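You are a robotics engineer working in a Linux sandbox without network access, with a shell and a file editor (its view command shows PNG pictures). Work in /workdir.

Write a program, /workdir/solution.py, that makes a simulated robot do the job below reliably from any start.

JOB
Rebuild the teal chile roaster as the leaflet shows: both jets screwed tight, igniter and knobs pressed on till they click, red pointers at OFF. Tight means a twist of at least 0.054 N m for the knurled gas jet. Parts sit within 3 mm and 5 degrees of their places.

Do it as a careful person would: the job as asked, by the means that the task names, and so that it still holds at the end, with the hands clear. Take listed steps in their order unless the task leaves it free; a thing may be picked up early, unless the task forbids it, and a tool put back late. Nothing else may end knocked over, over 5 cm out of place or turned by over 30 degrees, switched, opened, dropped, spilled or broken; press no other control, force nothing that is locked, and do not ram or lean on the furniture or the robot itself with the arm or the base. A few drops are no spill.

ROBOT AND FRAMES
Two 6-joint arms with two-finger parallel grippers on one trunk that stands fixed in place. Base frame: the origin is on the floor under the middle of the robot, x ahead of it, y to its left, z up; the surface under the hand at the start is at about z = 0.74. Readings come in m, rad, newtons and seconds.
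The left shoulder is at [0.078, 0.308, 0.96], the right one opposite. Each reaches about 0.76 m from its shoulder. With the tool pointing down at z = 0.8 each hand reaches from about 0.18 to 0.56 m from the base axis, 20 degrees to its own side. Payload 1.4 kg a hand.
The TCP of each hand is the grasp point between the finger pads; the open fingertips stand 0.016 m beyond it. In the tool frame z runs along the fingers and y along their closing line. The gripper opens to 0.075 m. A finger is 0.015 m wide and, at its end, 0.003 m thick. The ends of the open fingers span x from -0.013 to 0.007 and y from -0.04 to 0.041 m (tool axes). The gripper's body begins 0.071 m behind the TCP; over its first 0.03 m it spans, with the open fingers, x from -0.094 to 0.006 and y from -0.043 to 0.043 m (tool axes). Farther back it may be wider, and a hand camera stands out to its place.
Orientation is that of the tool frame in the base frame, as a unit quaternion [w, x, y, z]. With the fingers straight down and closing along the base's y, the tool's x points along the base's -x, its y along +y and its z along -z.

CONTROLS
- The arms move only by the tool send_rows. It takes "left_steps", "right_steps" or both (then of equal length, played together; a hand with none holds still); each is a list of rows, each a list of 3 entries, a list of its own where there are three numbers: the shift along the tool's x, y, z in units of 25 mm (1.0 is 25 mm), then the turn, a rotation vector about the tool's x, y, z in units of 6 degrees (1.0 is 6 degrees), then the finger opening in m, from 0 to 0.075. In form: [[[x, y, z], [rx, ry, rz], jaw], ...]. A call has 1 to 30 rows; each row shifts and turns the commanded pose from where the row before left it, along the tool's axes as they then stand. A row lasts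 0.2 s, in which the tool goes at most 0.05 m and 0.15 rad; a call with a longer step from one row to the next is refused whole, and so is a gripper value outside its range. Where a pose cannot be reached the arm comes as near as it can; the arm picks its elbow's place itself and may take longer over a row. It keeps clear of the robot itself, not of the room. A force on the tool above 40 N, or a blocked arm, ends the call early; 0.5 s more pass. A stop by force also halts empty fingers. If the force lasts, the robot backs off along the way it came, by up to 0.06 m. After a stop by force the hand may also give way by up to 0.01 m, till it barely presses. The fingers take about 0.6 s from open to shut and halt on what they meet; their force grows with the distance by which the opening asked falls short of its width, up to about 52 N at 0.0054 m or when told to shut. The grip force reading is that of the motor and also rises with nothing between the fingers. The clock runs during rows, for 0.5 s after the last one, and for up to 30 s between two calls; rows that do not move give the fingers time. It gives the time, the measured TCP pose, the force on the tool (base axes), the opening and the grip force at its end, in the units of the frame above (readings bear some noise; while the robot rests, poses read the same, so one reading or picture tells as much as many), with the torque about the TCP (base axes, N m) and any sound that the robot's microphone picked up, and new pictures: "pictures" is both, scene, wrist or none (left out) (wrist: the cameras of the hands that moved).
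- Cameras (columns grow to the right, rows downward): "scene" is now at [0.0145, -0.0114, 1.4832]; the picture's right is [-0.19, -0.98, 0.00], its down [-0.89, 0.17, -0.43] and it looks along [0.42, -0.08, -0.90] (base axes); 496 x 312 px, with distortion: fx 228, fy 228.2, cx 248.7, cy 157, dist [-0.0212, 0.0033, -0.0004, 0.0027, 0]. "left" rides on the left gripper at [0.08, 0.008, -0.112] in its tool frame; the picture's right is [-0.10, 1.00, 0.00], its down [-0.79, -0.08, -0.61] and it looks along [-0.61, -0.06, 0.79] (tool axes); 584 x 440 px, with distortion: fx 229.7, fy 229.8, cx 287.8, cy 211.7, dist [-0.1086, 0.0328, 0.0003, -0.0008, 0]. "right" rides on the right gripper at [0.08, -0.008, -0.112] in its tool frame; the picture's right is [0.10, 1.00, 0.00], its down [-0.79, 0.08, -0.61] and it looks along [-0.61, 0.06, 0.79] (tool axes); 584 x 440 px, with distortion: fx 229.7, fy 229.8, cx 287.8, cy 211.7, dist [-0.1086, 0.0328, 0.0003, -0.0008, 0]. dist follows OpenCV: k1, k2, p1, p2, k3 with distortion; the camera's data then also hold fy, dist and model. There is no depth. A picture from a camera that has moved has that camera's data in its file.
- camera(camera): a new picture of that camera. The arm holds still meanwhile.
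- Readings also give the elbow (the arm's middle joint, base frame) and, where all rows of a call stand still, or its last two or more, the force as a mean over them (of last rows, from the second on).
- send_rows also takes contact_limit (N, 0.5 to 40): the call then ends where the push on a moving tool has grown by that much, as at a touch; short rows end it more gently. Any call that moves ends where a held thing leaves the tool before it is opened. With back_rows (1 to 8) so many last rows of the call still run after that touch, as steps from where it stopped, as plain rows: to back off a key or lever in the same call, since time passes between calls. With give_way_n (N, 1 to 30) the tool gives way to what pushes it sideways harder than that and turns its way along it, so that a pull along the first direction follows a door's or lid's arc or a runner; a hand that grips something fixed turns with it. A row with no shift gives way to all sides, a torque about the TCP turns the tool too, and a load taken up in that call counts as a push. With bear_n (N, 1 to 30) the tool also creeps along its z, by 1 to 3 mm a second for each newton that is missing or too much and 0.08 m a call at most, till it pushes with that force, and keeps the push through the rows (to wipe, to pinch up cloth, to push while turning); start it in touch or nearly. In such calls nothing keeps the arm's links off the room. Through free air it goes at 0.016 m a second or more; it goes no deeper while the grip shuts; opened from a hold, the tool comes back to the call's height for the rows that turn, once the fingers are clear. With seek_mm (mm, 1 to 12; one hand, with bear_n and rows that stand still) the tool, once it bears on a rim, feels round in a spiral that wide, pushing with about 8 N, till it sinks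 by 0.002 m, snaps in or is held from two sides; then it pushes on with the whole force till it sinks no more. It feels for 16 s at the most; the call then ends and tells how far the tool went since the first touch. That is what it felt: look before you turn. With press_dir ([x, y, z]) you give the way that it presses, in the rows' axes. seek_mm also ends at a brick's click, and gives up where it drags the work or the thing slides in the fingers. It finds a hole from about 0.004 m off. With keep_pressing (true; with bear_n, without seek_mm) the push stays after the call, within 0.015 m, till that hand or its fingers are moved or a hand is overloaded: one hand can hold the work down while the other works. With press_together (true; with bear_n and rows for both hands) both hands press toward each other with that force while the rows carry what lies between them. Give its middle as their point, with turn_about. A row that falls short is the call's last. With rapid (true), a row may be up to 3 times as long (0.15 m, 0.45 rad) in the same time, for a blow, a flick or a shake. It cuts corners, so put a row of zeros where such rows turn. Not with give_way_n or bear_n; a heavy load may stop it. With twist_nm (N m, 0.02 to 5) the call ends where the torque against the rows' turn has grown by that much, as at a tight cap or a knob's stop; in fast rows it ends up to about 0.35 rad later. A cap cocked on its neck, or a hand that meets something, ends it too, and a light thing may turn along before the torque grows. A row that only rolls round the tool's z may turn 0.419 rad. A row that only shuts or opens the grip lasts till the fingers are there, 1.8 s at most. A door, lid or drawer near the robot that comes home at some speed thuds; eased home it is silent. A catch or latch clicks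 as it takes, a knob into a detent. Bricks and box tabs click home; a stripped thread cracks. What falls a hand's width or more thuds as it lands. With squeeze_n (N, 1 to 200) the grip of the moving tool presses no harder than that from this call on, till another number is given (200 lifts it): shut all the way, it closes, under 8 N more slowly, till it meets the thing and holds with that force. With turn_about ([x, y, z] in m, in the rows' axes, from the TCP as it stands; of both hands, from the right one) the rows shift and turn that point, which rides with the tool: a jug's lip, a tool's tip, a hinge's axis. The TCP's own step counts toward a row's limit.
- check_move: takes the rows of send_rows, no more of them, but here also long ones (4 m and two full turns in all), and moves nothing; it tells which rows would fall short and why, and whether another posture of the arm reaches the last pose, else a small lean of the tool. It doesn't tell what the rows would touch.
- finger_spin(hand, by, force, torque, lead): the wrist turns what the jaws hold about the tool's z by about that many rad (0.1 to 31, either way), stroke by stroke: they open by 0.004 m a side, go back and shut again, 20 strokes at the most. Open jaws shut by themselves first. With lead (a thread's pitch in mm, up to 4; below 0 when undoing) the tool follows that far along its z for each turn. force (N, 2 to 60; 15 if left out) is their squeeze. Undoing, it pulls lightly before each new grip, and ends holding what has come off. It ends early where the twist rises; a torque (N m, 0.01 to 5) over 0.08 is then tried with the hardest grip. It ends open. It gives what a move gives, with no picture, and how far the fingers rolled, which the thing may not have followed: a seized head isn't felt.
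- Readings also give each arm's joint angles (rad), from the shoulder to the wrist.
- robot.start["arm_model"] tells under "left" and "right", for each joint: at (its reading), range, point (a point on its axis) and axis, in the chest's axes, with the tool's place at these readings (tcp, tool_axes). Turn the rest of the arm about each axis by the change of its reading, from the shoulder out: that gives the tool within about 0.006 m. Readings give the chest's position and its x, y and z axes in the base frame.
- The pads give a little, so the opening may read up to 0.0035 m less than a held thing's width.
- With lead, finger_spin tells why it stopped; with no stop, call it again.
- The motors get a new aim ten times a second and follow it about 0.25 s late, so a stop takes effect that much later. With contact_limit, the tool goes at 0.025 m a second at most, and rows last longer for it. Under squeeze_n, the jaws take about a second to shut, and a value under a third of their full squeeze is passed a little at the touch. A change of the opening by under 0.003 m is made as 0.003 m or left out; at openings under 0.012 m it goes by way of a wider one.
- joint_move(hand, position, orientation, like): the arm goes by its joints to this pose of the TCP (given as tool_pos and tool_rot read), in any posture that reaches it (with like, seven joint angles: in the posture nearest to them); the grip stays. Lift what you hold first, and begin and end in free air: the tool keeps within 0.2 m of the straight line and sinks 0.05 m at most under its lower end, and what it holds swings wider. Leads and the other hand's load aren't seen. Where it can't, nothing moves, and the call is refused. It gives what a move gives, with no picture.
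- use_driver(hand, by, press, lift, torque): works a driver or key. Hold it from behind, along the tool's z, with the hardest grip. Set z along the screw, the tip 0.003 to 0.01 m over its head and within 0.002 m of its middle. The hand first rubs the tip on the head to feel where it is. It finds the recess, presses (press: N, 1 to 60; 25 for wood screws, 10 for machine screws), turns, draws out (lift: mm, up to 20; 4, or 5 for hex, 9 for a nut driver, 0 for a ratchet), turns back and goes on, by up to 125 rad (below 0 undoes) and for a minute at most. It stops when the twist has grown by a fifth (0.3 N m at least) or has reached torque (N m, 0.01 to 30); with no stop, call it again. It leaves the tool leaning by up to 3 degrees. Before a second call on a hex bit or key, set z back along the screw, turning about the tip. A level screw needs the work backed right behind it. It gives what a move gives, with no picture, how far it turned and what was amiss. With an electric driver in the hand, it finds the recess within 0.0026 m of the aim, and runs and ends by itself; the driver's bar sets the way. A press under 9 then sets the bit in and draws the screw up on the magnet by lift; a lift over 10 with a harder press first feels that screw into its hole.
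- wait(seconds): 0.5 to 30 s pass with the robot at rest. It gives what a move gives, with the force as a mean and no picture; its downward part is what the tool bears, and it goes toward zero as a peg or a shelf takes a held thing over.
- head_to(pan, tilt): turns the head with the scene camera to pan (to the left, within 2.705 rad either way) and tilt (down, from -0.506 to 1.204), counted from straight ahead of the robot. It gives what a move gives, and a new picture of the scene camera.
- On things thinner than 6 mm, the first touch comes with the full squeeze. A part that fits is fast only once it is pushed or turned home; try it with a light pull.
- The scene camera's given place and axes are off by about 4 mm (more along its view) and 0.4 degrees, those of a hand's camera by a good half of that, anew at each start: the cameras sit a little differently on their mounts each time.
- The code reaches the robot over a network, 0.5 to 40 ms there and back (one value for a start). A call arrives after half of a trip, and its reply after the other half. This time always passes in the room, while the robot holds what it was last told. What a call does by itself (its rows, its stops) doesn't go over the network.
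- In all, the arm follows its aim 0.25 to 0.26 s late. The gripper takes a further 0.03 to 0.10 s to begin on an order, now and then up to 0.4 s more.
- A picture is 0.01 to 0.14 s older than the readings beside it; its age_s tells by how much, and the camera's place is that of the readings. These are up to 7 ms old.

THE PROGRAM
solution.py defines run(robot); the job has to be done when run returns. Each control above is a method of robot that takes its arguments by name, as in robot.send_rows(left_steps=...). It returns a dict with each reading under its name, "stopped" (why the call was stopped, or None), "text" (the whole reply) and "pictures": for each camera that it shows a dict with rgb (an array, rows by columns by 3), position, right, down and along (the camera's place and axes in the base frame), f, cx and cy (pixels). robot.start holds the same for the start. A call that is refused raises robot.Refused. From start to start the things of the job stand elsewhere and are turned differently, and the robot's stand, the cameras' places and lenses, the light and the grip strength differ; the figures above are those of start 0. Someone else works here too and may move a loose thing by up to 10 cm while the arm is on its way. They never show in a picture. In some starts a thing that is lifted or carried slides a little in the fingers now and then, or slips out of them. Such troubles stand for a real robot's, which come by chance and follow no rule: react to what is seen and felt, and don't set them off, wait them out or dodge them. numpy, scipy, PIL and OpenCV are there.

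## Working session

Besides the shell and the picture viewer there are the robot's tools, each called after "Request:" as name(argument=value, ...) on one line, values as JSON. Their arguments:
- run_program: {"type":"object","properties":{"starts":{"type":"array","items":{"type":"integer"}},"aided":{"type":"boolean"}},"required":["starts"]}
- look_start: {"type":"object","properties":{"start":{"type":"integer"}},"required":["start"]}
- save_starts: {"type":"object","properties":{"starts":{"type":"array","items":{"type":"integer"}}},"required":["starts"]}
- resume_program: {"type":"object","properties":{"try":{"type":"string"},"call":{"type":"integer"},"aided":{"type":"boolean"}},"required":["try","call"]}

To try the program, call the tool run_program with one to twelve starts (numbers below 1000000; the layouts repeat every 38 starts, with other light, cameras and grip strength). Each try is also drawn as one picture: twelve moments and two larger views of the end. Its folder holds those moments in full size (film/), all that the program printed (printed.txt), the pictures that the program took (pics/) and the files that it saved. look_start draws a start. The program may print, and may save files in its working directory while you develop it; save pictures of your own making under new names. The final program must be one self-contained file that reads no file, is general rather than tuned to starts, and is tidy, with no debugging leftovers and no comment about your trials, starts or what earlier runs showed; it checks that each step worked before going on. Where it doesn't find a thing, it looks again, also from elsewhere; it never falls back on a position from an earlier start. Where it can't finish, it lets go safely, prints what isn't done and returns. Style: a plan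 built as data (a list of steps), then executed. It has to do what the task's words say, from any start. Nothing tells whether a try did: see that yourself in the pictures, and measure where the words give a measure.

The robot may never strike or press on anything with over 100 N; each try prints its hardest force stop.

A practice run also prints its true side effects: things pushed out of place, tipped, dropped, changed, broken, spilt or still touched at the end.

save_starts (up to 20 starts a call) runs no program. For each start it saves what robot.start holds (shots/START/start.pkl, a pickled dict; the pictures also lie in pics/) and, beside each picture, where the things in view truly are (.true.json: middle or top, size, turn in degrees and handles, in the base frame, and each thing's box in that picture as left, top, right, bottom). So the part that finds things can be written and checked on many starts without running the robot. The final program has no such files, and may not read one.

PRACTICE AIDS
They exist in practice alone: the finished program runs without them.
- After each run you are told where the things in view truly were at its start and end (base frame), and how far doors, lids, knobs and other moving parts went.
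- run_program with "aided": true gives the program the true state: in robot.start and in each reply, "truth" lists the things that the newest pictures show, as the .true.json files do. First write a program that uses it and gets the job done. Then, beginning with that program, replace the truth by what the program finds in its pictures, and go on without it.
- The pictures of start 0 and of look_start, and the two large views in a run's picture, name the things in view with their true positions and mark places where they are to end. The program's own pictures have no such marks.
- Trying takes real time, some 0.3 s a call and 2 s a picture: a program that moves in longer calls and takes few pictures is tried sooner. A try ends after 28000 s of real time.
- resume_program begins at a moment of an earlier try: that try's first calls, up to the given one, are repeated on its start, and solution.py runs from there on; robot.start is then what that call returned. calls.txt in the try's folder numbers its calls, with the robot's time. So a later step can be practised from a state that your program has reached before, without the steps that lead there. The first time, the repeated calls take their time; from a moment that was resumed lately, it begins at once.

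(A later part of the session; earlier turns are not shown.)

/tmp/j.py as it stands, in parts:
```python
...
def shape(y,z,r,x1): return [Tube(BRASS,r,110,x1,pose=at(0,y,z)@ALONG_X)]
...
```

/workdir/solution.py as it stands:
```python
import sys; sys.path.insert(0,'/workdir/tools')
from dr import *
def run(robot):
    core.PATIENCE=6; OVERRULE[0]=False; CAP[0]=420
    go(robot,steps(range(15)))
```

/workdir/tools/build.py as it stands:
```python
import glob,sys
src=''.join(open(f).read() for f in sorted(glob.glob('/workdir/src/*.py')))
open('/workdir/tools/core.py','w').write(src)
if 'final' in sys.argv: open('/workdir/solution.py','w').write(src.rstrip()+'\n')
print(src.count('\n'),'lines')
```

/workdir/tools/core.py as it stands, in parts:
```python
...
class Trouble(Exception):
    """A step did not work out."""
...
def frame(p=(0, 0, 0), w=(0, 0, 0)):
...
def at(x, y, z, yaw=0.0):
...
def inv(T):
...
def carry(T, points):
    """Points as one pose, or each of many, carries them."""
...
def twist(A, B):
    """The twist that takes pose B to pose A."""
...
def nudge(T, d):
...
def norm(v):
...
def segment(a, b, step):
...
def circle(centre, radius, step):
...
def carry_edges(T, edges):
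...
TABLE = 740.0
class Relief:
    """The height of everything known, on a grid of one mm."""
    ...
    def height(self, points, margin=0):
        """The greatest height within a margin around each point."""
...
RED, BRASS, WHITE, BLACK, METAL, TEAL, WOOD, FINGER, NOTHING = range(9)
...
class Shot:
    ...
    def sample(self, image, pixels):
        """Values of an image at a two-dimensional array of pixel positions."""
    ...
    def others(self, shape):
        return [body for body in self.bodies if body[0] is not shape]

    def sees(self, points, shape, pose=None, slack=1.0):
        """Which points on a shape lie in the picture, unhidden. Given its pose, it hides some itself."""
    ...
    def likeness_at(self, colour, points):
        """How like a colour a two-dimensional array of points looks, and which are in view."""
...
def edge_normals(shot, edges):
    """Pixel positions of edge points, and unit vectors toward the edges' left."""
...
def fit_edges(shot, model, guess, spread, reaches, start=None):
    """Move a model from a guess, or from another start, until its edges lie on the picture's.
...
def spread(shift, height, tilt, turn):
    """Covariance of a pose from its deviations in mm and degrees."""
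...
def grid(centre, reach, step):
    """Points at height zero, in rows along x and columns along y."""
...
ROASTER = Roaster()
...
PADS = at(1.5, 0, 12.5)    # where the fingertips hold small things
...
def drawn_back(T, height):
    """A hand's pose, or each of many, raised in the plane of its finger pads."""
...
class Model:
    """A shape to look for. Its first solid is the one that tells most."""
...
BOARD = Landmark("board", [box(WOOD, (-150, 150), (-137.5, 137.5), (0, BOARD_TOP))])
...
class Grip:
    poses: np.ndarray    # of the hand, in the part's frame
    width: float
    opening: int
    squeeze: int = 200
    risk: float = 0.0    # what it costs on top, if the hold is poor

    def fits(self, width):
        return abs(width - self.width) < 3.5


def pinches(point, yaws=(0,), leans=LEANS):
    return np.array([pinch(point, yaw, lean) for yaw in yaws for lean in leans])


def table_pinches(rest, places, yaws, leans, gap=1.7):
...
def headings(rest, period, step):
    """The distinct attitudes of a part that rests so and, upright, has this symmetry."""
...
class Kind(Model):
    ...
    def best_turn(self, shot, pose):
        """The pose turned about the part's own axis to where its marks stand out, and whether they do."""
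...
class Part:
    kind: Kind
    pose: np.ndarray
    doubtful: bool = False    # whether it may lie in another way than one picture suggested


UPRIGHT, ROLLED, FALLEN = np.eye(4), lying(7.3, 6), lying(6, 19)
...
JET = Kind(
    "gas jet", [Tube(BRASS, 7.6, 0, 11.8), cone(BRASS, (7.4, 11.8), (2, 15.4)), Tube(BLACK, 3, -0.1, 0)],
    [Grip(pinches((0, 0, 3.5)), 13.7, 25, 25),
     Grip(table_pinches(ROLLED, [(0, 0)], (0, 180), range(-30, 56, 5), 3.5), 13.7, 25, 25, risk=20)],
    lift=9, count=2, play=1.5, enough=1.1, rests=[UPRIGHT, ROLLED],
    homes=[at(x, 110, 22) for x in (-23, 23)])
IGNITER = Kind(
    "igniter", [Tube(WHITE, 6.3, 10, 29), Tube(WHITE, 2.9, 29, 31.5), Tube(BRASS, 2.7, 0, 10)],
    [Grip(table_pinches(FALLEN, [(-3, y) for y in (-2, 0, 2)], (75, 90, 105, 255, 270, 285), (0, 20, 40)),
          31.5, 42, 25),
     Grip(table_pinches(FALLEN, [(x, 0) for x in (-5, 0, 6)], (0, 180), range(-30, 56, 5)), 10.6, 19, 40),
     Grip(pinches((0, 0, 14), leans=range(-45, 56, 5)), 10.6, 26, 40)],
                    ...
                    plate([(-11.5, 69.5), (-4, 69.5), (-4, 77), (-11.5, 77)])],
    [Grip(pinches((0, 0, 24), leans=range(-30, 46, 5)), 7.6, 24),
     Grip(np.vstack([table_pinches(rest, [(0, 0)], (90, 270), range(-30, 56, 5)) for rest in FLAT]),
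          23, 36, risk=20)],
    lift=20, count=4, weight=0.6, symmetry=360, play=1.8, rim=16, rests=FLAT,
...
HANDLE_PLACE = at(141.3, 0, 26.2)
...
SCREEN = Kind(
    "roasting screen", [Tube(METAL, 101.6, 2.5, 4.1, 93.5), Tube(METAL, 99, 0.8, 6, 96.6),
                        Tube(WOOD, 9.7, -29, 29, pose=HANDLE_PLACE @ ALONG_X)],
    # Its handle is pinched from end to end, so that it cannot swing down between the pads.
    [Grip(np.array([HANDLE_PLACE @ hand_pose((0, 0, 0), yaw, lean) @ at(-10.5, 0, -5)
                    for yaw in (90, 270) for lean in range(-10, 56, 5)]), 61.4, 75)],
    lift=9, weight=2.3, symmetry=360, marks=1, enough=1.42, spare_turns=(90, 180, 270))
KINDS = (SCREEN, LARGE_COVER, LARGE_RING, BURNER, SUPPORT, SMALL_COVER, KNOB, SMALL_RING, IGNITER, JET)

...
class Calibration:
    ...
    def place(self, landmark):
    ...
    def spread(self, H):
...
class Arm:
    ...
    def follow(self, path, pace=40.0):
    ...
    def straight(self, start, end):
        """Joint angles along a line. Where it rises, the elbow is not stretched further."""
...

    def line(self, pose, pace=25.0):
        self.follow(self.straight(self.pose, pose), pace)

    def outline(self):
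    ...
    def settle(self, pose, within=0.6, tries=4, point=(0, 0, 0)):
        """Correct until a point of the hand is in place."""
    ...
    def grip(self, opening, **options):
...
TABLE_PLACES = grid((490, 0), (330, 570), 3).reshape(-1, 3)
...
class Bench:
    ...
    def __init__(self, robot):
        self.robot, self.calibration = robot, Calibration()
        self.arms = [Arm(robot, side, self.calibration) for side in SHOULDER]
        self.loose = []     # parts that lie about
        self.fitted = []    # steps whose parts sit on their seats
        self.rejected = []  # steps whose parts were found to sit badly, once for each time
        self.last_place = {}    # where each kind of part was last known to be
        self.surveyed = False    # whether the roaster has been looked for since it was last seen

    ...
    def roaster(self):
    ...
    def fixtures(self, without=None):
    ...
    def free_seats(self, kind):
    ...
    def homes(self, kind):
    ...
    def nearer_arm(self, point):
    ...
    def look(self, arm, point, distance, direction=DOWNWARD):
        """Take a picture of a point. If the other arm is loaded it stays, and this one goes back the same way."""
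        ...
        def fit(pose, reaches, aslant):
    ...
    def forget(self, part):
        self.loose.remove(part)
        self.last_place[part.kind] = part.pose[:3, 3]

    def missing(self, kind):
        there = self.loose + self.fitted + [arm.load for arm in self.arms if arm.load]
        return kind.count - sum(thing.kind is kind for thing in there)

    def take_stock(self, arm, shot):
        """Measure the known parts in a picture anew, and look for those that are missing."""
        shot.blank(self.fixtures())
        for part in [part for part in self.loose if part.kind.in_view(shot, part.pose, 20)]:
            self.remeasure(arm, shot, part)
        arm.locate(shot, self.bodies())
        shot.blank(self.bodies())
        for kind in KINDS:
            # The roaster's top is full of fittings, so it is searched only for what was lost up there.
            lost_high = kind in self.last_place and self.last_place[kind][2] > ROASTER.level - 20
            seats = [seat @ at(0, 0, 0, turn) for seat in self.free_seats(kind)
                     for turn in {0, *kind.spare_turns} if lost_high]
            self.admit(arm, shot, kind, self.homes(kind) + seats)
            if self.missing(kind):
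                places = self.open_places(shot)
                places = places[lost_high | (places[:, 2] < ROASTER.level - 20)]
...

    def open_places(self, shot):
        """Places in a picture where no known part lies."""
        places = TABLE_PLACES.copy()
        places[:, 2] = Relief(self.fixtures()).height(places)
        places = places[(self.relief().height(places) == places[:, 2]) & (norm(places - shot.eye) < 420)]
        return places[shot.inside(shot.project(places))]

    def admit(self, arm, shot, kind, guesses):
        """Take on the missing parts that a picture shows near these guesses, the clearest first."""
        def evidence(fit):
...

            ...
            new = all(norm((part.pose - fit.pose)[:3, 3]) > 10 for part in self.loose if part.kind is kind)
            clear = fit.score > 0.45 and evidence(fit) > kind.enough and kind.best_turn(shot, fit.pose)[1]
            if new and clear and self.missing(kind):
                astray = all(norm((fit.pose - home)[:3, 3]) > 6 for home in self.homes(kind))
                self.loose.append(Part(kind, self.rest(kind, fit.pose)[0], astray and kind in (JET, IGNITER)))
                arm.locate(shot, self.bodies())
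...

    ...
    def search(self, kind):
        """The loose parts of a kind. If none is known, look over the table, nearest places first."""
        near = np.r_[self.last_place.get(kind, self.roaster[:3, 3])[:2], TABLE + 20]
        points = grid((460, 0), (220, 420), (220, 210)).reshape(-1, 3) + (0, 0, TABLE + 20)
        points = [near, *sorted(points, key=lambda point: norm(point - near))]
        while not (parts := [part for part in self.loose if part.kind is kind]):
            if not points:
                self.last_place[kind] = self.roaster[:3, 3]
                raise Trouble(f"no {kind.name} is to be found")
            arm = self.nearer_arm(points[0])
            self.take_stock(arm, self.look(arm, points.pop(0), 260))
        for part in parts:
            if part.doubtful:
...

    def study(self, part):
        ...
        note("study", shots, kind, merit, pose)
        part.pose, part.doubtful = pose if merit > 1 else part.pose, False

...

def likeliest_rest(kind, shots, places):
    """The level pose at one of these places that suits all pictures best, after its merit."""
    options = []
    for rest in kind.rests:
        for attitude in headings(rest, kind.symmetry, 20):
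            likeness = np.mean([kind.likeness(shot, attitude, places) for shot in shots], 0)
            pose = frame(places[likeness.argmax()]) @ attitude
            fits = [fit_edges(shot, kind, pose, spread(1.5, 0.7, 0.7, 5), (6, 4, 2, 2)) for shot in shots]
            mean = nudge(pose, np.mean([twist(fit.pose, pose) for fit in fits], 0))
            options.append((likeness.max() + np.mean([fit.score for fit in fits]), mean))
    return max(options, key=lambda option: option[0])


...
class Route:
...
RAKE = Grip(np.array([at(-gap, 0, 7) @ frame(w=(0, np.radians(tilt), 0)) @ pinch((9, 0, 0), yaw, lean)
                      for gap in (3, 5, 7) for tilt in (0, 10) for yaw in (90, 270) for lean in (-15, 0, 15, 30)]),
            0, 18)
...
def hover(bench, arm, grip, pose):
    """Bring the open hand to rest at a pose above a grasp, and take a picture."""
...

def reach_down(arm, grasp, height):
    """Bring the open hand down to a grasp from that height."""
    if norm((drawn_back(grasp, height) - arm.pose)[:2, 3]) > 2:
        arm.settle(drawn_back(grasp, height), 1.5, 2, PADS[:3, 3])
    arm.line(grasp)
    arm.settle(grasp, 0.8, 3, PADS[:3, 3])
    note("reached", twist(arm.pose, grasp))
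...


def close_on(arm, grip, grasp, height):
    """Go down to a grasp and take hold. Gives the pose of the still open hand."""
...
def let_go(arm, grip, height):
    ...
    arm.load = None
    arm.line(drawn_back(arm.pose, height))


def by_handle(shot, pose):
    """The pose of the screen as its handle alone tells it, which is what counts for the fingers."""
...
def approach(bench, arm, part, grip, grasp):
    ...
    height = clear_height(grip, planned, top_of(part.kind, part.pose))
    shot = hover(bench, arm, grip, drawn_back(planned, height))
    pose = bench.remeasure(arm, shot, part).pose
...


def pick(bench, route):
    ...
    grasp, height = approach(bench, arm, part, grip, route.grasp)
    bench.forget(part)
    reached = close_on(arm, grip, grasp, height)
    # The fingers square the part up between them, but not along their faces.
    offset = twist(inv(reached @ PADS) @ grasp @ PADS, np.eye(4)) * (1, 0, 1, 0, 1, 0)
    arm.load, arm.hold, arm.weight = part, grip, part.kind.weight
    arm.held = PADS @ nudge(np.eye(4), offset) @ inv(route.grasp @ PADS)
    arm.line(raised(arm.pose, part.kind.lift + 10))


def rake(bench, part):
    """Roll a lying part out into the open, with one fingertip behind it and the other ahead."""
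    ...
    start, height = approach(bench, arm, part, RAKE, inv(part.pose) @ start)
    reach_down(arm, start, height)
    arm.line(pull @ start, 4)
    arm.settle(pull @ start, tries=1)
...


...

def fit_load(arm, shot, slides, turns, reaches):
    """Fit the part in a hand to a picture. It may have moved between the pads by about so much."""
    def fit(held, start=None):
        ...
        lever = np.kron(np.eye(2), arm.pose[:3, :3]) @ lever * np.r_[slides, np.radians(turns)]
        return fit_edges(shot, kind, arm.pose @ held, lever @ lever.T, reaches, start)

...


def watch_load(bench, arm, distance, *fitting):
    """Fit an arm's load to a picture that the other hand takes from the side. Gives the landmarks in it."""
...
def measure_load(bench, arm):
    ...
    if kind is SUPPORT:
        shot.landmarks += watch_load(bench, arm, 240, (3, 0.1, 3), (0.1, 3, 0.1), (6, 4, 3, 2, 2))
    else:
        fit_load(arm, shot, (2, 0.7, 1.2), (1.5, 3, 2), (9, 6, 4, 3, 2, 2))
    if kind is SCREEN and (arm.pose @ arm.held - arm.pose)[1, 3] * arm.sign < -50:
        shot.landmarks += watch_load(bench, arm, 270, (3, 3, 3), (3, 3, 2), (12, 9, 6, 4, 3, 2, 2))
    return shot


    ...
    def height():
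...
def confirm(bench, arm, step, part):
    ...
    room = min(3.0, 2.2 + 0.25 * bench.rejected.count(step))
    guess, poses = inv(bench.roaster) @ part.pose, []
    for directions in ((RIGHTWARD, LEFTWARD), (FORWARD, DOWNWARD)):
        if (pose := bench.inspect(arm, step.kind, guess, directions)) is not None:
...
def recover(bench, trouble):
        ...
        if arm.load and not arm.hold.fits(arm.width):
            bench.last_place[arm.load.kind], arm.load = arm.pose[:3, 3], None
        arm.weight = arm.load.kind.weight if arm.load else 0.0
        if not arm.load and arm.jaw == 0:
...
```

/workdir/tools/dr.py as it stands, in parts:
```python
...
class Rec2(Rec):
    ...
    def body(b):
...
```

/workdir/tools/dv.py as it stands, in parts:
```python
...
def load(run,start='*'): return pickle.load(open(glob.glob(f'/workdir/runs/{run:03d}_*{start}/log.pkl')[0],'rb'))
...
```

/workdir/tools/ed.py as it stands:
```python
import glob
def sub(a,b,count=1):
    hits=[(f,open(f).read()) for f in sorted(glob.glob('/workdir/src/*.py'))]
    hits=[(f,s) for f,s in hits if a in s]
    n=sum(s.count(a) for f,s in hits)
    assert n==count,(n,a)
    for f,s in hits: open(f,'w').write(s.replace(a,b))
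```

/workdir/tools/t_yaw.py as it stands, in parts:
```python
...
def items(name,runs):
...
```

View /workdir/v/a.png

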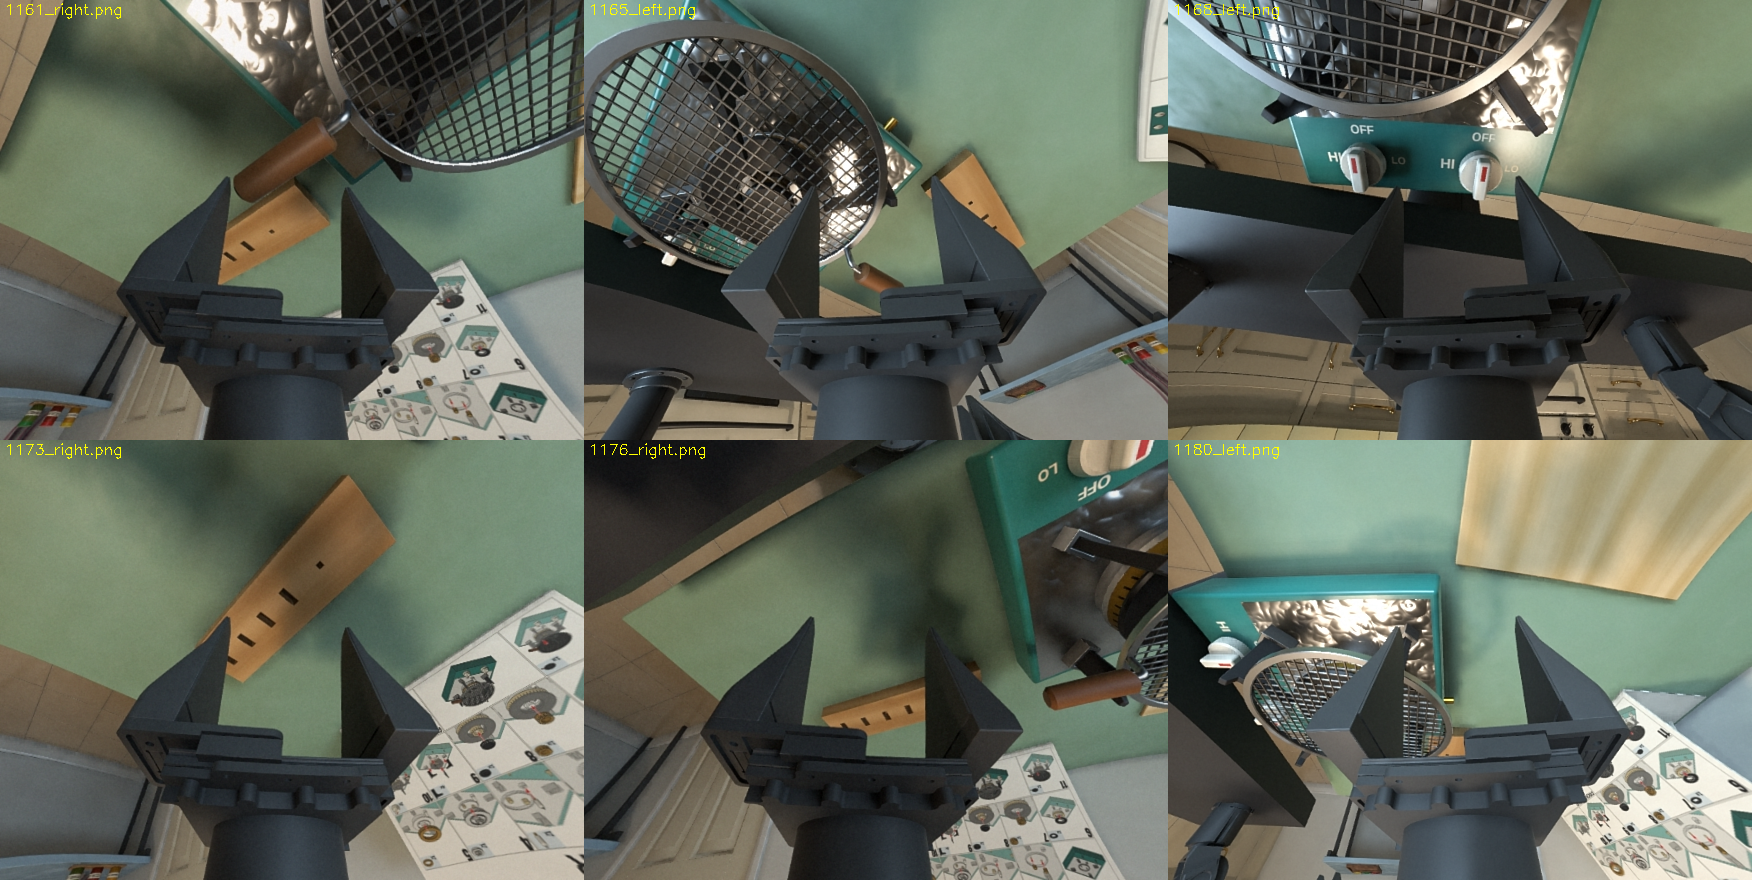

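```bash
cd /workdir; cat > tools/t_stock.py <<'E'
import sys,glob,re,collections,numpy as np
rows=collections.defaultdict(list)
for run in map(int,sys.argv[1:]):
  for f in sorted(glob.glob(f'/workdir/runs/{run:03d}_start*/log.txt')):
    for l in open(f):
        m=re.match(r'#(\d+) t\d+ stock ([a-z ]+) \((\S+) (\S+) (\S+) \|.*\) s(\S+) n(\d+) (\S+) *(?:\| err \[([^\]]*)\])?',l)
        if m:
            e=np.linalg.norm(np.array(m[9].split(),float)) if m[9] else 999
            rows[m[2]].append((e<12,float(m[6]),int(m[7]),float(m[8]),f.split('/')[-2][:11]+'#'+m[1],[round(float(m[k])) for k in (3,4,5)],round(e)))
for k,r in rows.items():
    t=[x for x in r if x[0]]; f=[x for x in r if not x[0]]
    print(k,'true',len(t),'score pct',np.percentile([x[1] for x in t],[5,25,50]).round(2),'n',np.percentile([x[2] for x in t],[5,50]),'ev',np.percentile([x[3] for x in t],[5,25,50]).round(2),'false',len(f))
    for x in sorted(f,key=lambda x:-x[1])[:3]+sorted(f,key=lambda x:-x[3])[:3]: print('     ',x[1:])
E
python tools/t_stock.py 49 50 51 52
```

```text
roasting screen true 38 score pct [0.65 0.73 0.88] n [374.95 565.5 ] ev [0.51 1.9  2.  ] false 32
      (0.94, 450, 1.82, '049_start32#92', [624, -211, 737], 54)
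      (0.94, 446, 1.91, '052_start24#96', [626, -365, 740], 50)
      (0.94, 435, 1.88, '052_start30#99', [627, -264, 739], 51)
      (0.94, 446, 1.91, '052_start24#96', [626, -365, 740], 50)
      (0.9, 732, 1.89, '049_start30#972', [627, -263, 738], 54)
      (0.88, 379, 1.88, '049_start27#980', [622, -216, 738], 49)
pan support true 172 score pct [0.62 0.88 0.93] n [53. 76.] ev [0.63 0.93 1.63] false 35
      (0.63, 28, 0.69, '052_start24#1129', [648, 300, 749], 430)
      (0.59, 37, 0.83, '052_start24#1129', [650, 315, 754], 421)
      (0.55, 72, 1.07, '049_start30#975', [780, -83, 744], 416)
      (0.46, 40, 1.17, '049_start30#998', [809, -257, 744], 356)
      (0.45, 36, 1.14, '049_start30#995', [768, -54, 744], 419)
      (0.43, 37, 1.13, '049_start30#975', [768, -55, 744], 418)
igniter true 172 score pct [0.39 0.56 0.67] n [22.  37.5] ev [0.43 0.61 0.8 ] false 96
      (0.9, 28, 1.0, '049_start27#389', [494, -173, 740], 17)
      (0.9, 28, 1.0, '049_start27#389', [494, -173, 740], 17)
      (0.89, 28, 1.68, '049_start11#442', [395, -222, 740], 13)
      (0.89, 27, 1.81, '049_start27#381', [493, -173, 740], 16)
      (0.81, 21, 1.79, '052_start27#120', [484, -185, 746], 13)
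      (0.8, 18, 1.75, '052_start27#107', [491, -177, 740], 20)
gas jet true 182 score pct [0.41 0.58 0.73] n [27.05 35.  ] ev [0.58 0.84 1.12] false 30
      (0.82, 28, 0.82, '049_start35#289', [511, -211, 760], 24)
      (0.63, 30, 0.63, '049_start35#275', [511, -211, 761], 25)
      (0.62, 35, 0.85, '050_start11#240', [474, -348, 763], 208)
      (0.5, 34, 0.86, '050_start27#99', [584, 420, 746], 568)
      (0.62, 35, 0.85, '050_start11#240', [474, -348, 763], 208)
      (0.82, 28, 0.82, '049_start35#289', [511, -211, 760], 24)
large flame cover true 77 score pct [0.67 0.84 0.87] n [185. 220.] ev [0.75 0.86 0.92] false 0
large flame ring true 57 score pct [0.76 0.87 0.89] n [52. 89.] ev [0.83 0.89 1.  ] false 0
burner body true 111 score pct [0.8  0.86 0.88] n [ 75.5 113. ] ev [0.67 0.83 0.87] false 1
      (0.34, 130, 0.55, '052_start32#97', [629, -236, 740], 502)
      (0.34, 130, 0.55, '052_start32#97', [629, -236, 740], 502)
small flame cover true 114 score pct [0.81 0.9  1.  ] n [44. 51.] ev [0.83 0.92 1.  ] false 157
      (0.73, 20, 1.55, '052_start27#726', [806, -280, 740], 646)
      (0.72, 20, 0.71, '052_start27#726', [806, -279, 740], 646)
      (0.7, 19, 1.39, '052_start27#748', [806, -278, 741], 646)
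      (0.73, 20, 1.55, '052_start27#726', [806, -280, 740], 646)
      (0.62, 27, 1.44, '049_start35#1301', [428, -111, 799], 123)
      (0.62, 21, 1.44, '052_start27#737', [804, -281, 740], 647)
gas knob true 114 score pct [0.8  0.87 0.93] n [56. 77.] ev [0.81 0.91 1.37] false 20
      (0.51, 40, 0.54, '049_start23#90', [655, -287, 740], 435)
      (0.51, 29, 0.43, '052_start24#96', [526, -306, 742], 385)
      (0.47, 22, 0.35, '049_start23#90', [672, -288, 740], 444)
      (0.34, 55, 0.71, '049_start27#68', [567, -301, 740], 552)
      (0.31, 55, 0.6, '049_start32#95', [815, -146, 740], 583)
      (0.51, 40, 0.54, '049_start23#90', [655, -287, 740], 435)
small flame ring true 78 score pct [0.39 0.7  0.83] n [39.85 59.  ] ev [0.39 0.74 0.87] false 13
      (0.65, 37, 0.65, '049_start35#646', [349, -45, 836], 14)
      (0.56, 36, 0.56, '049_start35#588', [349, -44, 836], 15)
      (0.5, 29, 0.9, '052_start10#109', [655, 338, 746], 191)
      (0.5, 29, 0.9, '052_start10#109', [655, 338, 746], 191)
      (0.31, 31, 0.87, '052_start10#109', [632, 337, 746], 179)
      (0.34, 48, 0.86, '050_start27#99', [671, 457, 746], 265)
```

```bash
cd /workdir/tools; cat > e1.py <<'E'
from ed import sub
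# A: the leaflet lies behind the board
sub('''        """Places in a picture where no known part lies."""
        places = TABLE_PLACES.copy()
''','''        """Places in a picture where no known part lies. The leaflet behind the board is left out."""
        places = TABLE_PLACES[TABLE_PLACES[:, 0] < self.calibration.place(BOARD)[0, 3] + 175]
''')
# B
sub('''def likeliest_rest(kind, shots, places):
    """The level pose at one of these places that suits all pictures best, after its merit."""
    options = []
    for rest in kind.rests:
        for attitude in headings(rest, kind.symmetry, 20):
            likeness = np.mean([kind.likeness(shot, attitude, places) for shot in shots], 0)
            pose = frame(places[likeness.argmax()]) @ attitude
            fits = [fit_edges(shot, kind, pose, spread(1.5, 0.7, 0.7, 5), (6, 4, 2, 2)) for shot in shots]
            mean = nudge(pose, np.mean([twist(fit.pose, pose) for fit in fits], 0))
            options.append((likeness.max() + np.mean([fit.score for fit in fits]), mean))
    return max(options, key=lambda option: option[0])
''','''def knurls(shot, pose):
    """How clearly a picture shows lines along a jet's axis, from -1 to 1."""
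    lines = [segment((x, y, 2), (x, y, 10), 1.5) for x, y, *_ in circle((0, 0, 0), JET.shape[0].outer, 1)]
    edges = np.vstack(lines)
    outward, edges = edges[:, :3] * (1, 1, 0) @ pose[:3, :3].T, carry_edges(pose, edges)
    sight = shot.eye - edges[:, :3]
    edges = edges[((outward * sight).sum(1) > 0.45 * norm(outward) * norm(sight)) & shot.sees(edges[:, :3], JET.shape)]
    if len(edges) < 10:
        return 0.0
    pixels, normals = edge_normals(shot, edges)
    pairs = (np.stack([pixels - 0.7 * way, pixels + 0.7 * way], 1) for way in (normals, normals[:, ::-1] * (1, -1)))
    across, along = (np.ptp(shot.sample(shot.bands[..., BLACK], pair), axis=1).mean() for pair in pairs)
    return (across - along) / (across + along + 0.01)


def pin(shot, pose):
    """The share of the igniter's pin that a picture shows as brass."""
    points = carry(pose, IGNITER.cores[BRASS])
    return np.mean(shot.likeness_at(BRASS, points[None])[0] * shot.sees(points, IGNITER.shape, pose, slack=7))


def likeliest_rest(kind, shots, places):
    """The level pose of a jet or the igniter that suits all pictures best, after its merit."""
    options = []
    for rest in kind.rests:
        for attitude in headings(rest, kind.symmetry, 15):
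            likeness = np.mean([kind.likeness(shot, attitude, places) for shot in shots], 0)
            pose = frame(places[likeness.argmax()]) @ attitude
            fits = [fit_edges(shot, kind, pose, spread(2, 0.7, 0.7, 5), (6, 4, 2, 2)) for shot in shots]
            sign = np.mean([(knurls if kind is JET else pin)(shot, fit.pose) for shot, fit in zip(shots, fits)])
            merit = (0.4 * likeness.max() + np.mean([fit.score for fit in fits]) + 0.07 * (rest is UPRIGHT)
                     + (max(0, sign - 0.15) if kind is JET else min(3 * sign, 0.6)))
            options.append((merit, nudge(pose, np.mean([twist(fit.pose, pose) for fit in fits], 0))))
    return max(options, key=lambda option: option[0])
''')
sub('''        places[:, 2] = Relief(self.fixtures()).height(places)
        merit, pose = likeliest_rest(kind, shots, places)
''','''        places[:, 2] = Relief(self.fixtures()).height(places)
        holders = [pose[:3, 3] for pose in self.homes(kind) + self.free_seats(kind)]
        merit, pose = likeliest_rest(kind, shots, np.vstack([places, *holders]))
''')
sub("pose if merit > 1 else part.pose","pose if merit > 0.65 else part.pose")
# C
sub("if body[0] is not shape]","if body[0][0] is not shape[0]]")
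sub('''KINDS = (SCREEN''','''RIM = Model("rim", SCREEN.shape[:2])
KINDS = (SCREEN''')
sub('''def fit_load(arm, shot, slides, turns, reaches):''','''def fit_load(arm, shot, model, slides, turns, reaches):''')
sub("return fit_edges(shot, kind, arm.pose @ held, lever","return fit_edges(shot, model, arm.pose @ held, lever")
sub("watch_load(bench, arm, 240, (3,","watch_load(bench, arm, 240, kind, (3,")
sub("fit_load(arm, shot, (2, 0.7","fit_load(arm, shot, kind, (2, 0.7")
sub("watch_load(bench, arm, 270, (3, 3, 3), (3, 3, 2),","watch_load(bench, arm, 270, RIM, (1.5, 1.5, 2), (3, 3, 3),")
sub('''    guess, poses = inv(bench.roaster) @ part.pose, []
''','''    if step.kind is SCREEN:
        with suppress(Trouble):
            part.pose = by_handle(bench.look(arm, (part.pose @ HANDLE_PLACE)[:3, 3], 150), part.pose)
    guess, poses = inv(bench.roaster) @ part.pose, []
''')
# D
sub("[Grip(pinches((0, 0, 24), leans=range(-30, 46, 5)), 7.6, 24),","[Grip(pinches((0, 0, 24), (0, 180), range(-30, 46, 5)), 7.6, 24),")
sub("          23, 36, risk=20)],","          23, 36, risk=20, backoff=18)],")
sub('''    risk: float = 0.0    # what it costs on top, if the hold is poor
''','''    risk: float = 0.0    # what it costs on top, if the hold is poor
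    backoff: float = 0.0    # so far the fingers come and go along their length, if the part overhangs them
''')
sub('''        return abs(width - self.width) < 3.5
''','''        return abs(width - self.width) < 3.5

    def way_out(self, grasp, height):
        """The poses through which the open hand leaves a grasp, up to that height."""
        back = grasp @ at(0, 0, -self.backoff)
        return [back, drawn_back(back, max(0, height - (back - grasp)[2, 3]))]
''')
sub('''def reach_down(arm, grasp, height):
    """Bring the open hand down to a grasp from that height."""
    if norm((drawn_back(grasp, height) - arm.pose)[:2, 3]) > 2:
        arm.settle(drawn_back(grasp, height), 1.5, 2, PADS[:3, 3])
    arm.line(grasp)
''','''def reach_down(arm, grip, grasp, height):
    """Bring the open hand down to a grasp from that height."""
    back, above = grip.way_out(grasp, height)
    if norm((above - arm.pose)[:2, 3]) > 2:
        arm.settle(above, 1.5, 2, PADS[:3, 3])
    arm.line(back, grasp)
''')
sub("    reach_down(arm, grasp, height)\n","    reach_down(arm, grip, grasp, height)\n")
sub("    reach_down(arm, start, height)\n    arm.line(pull @ start, 4)","    reach_down(arm, RAKE, start, height)\n    arm.line(pull @ start, pace=4)")
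sub('''    def line(self, pose, pace=25.0):
        self.follow(self.straight(self.pose, pose), pace)
''','''    def line(self, *poses, pace=25.0):
        self.follow([q for ends in zip((self.pose, *poses), poses) for q in self.straight(*ends)], pace)
''')
sub("    arm.line(drawn_back(arm.pose, height))\n","    arm.line(*grip.way_out(arm.pose, height))\n")
sub("hover(bench, arm, grip, drawn_back(planned, height))","hover(bench, arm, grip, grip.way_out(planned, height)[-1])")
# E
sub('''        self.last_place = {}    # where each kind of part was last known to be
''','''        self.traces = {kind: [] for kind in KINDS}    # where parts were lost sight of
        self.unsought = set()    # kinds that have not been looked for since
''')
sub('''        self.loose.remove(part)
        self.last_place[part.kind] = part.pose[:3, 3]
''','''        self.loose.remove(part)
        self.lose(part.kind, part.pose)

    def lose(self, kind, pose):
        self.traces[kind].append(pose)
        self.unsought.add(kind)
''')
sub('''            lost_high = kind in self.last_place and self.last_place[kind][2] > ROASTER.level - 20
''','''            lost_high = any(trace[2, 3] > ROASTER.level - 20 for trace in self.traces[kind])
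''')
sub("            self.admit(arm, shot, kind, self.homes(kind) + seats)\n","            self.admit(arm, shot, kind, self.homes(kind) + seats + self.traces[kind][-1:])\n")
sub('''            clear = fit.score > 0.45 and evidence(fit) > kind.enough and kind.best_turn(shot, fit.pose)[1]
            if new and clear and self.missing(kind):
''','''            clear = (fit.score > 0.45 and evidence(fit) > kind.enough) or (fit.score > 0.6 and fit.count > 100)
            if new and clear and self.missing(kind) and kind.best_turn(shot, fit.pose)[1]:
''')
sub('''        """The loose parts of a kind. If none is known, look over the table, nearest places first."""
        near = np.r_[self.last_place.get(kind, self.roaster[:3, 3])[:2], TABLE + 20]
        points = grid((460, 0), (220, 420), (220, 210)).reshape(-1, 3) + (0, 0, TABLE + 20)
        points = [near, *sorted(points, key=lambda point: norm(point - near))]
        while not (parts := [part for part in self.loose if part.kind is kind]):
            if not points:
                self.last_place[kind] = self.roaster[:3, 3]
                raise Trouble(f"no {kind.name} is to be found")
            arm = self.nearer_arm(points[0])
            self.take_stock(arm, self.look(arm, points.pop(0), 260))
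''','''        """The loose parts of a kind. Look where one was lost and, if none is known, all over the table."""
        near = [self.roaster, *self.traces[kind]][-1][:3, 3] * (1, 1, 0)
        points = grid((460, 0), (220, 420), (220, 210)).reshape(-1, 3)
        points = np.array([near, *sorted(points, key=lambda point: norm(point - near))])
        points[:, 2] = np.maximum(TABLE + 20, Relief(self.fixtures()).height(points, kind.radius // 2))
        points = list(points)
        while (not (parts := [part for part in self.loose if part.kind is kind])
               or (kind in self.unsought and self.missing(kind))):
            if not points:
                self.lose(kind, self.roaster)
                raise Trouble(f"no {kind.name} is to be found")
            arm = self.nearer_arm(points[0])
            self.take_stock(arm, self.look(arm, points.pop(0), 260))
            self.unsought.discard(kind)
''')
sub('''    bench.forget(part)
    reached = close_on(arm, grip, grasp, height)
''','''    try:
        reached = close_on(arm, grip, grasp, height)
    except Trouble:
        part.misses, part.doubtful = part.misses + 1, part.kind in (JET, IGNITER)
        if part.misses > 1:
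            bench.forget(part)
        raise
    bench.loose.remove(part)
''')
sub('''    doubtful: bool = False    # whether it may lie in another way than one picture suggested
''','''    doubtful: bool = False    # whether it may lie in another way than one picture suggested
    misses: int = 0           # how often the fingers have failed to close on it
''')
sub('''            bench.last_place[arm.load.kind], arm.load = arm.pose[:3, 3], None
''','''            bench.lose(arm.load.kind, arm.pose @ arm.held)
            arm.load = None
''')
E
python e1.py && python build.py; grep -n "last_place\|\.line(" /workdir/src/*.py
```

```text
2315 lines
/workdir/src/84_skills.py:30:    arm.line(back, grasp)
/workdir/src/84_skills.py:54:    arm.line(*grip.way_out(arm.pose, height))
/workdir/src/84_skills.py:100:    arm.line(raised(arm.pose, part.kind.lift + 10))
/workdir/src/84_skills.py:112:    arm.line(pull @ start, pace=4)
/workdir/src/84_skills.py:115:    arm.line(raised(arm.pose, height + 10))
/workdir/src/84_skills.py:227:            arm.line(hand(kind.lift + 6))
/workdir/src/95_run.py:36:        arm.line((raised if arm.load else drawn_back)(arm.pose, 30))
```

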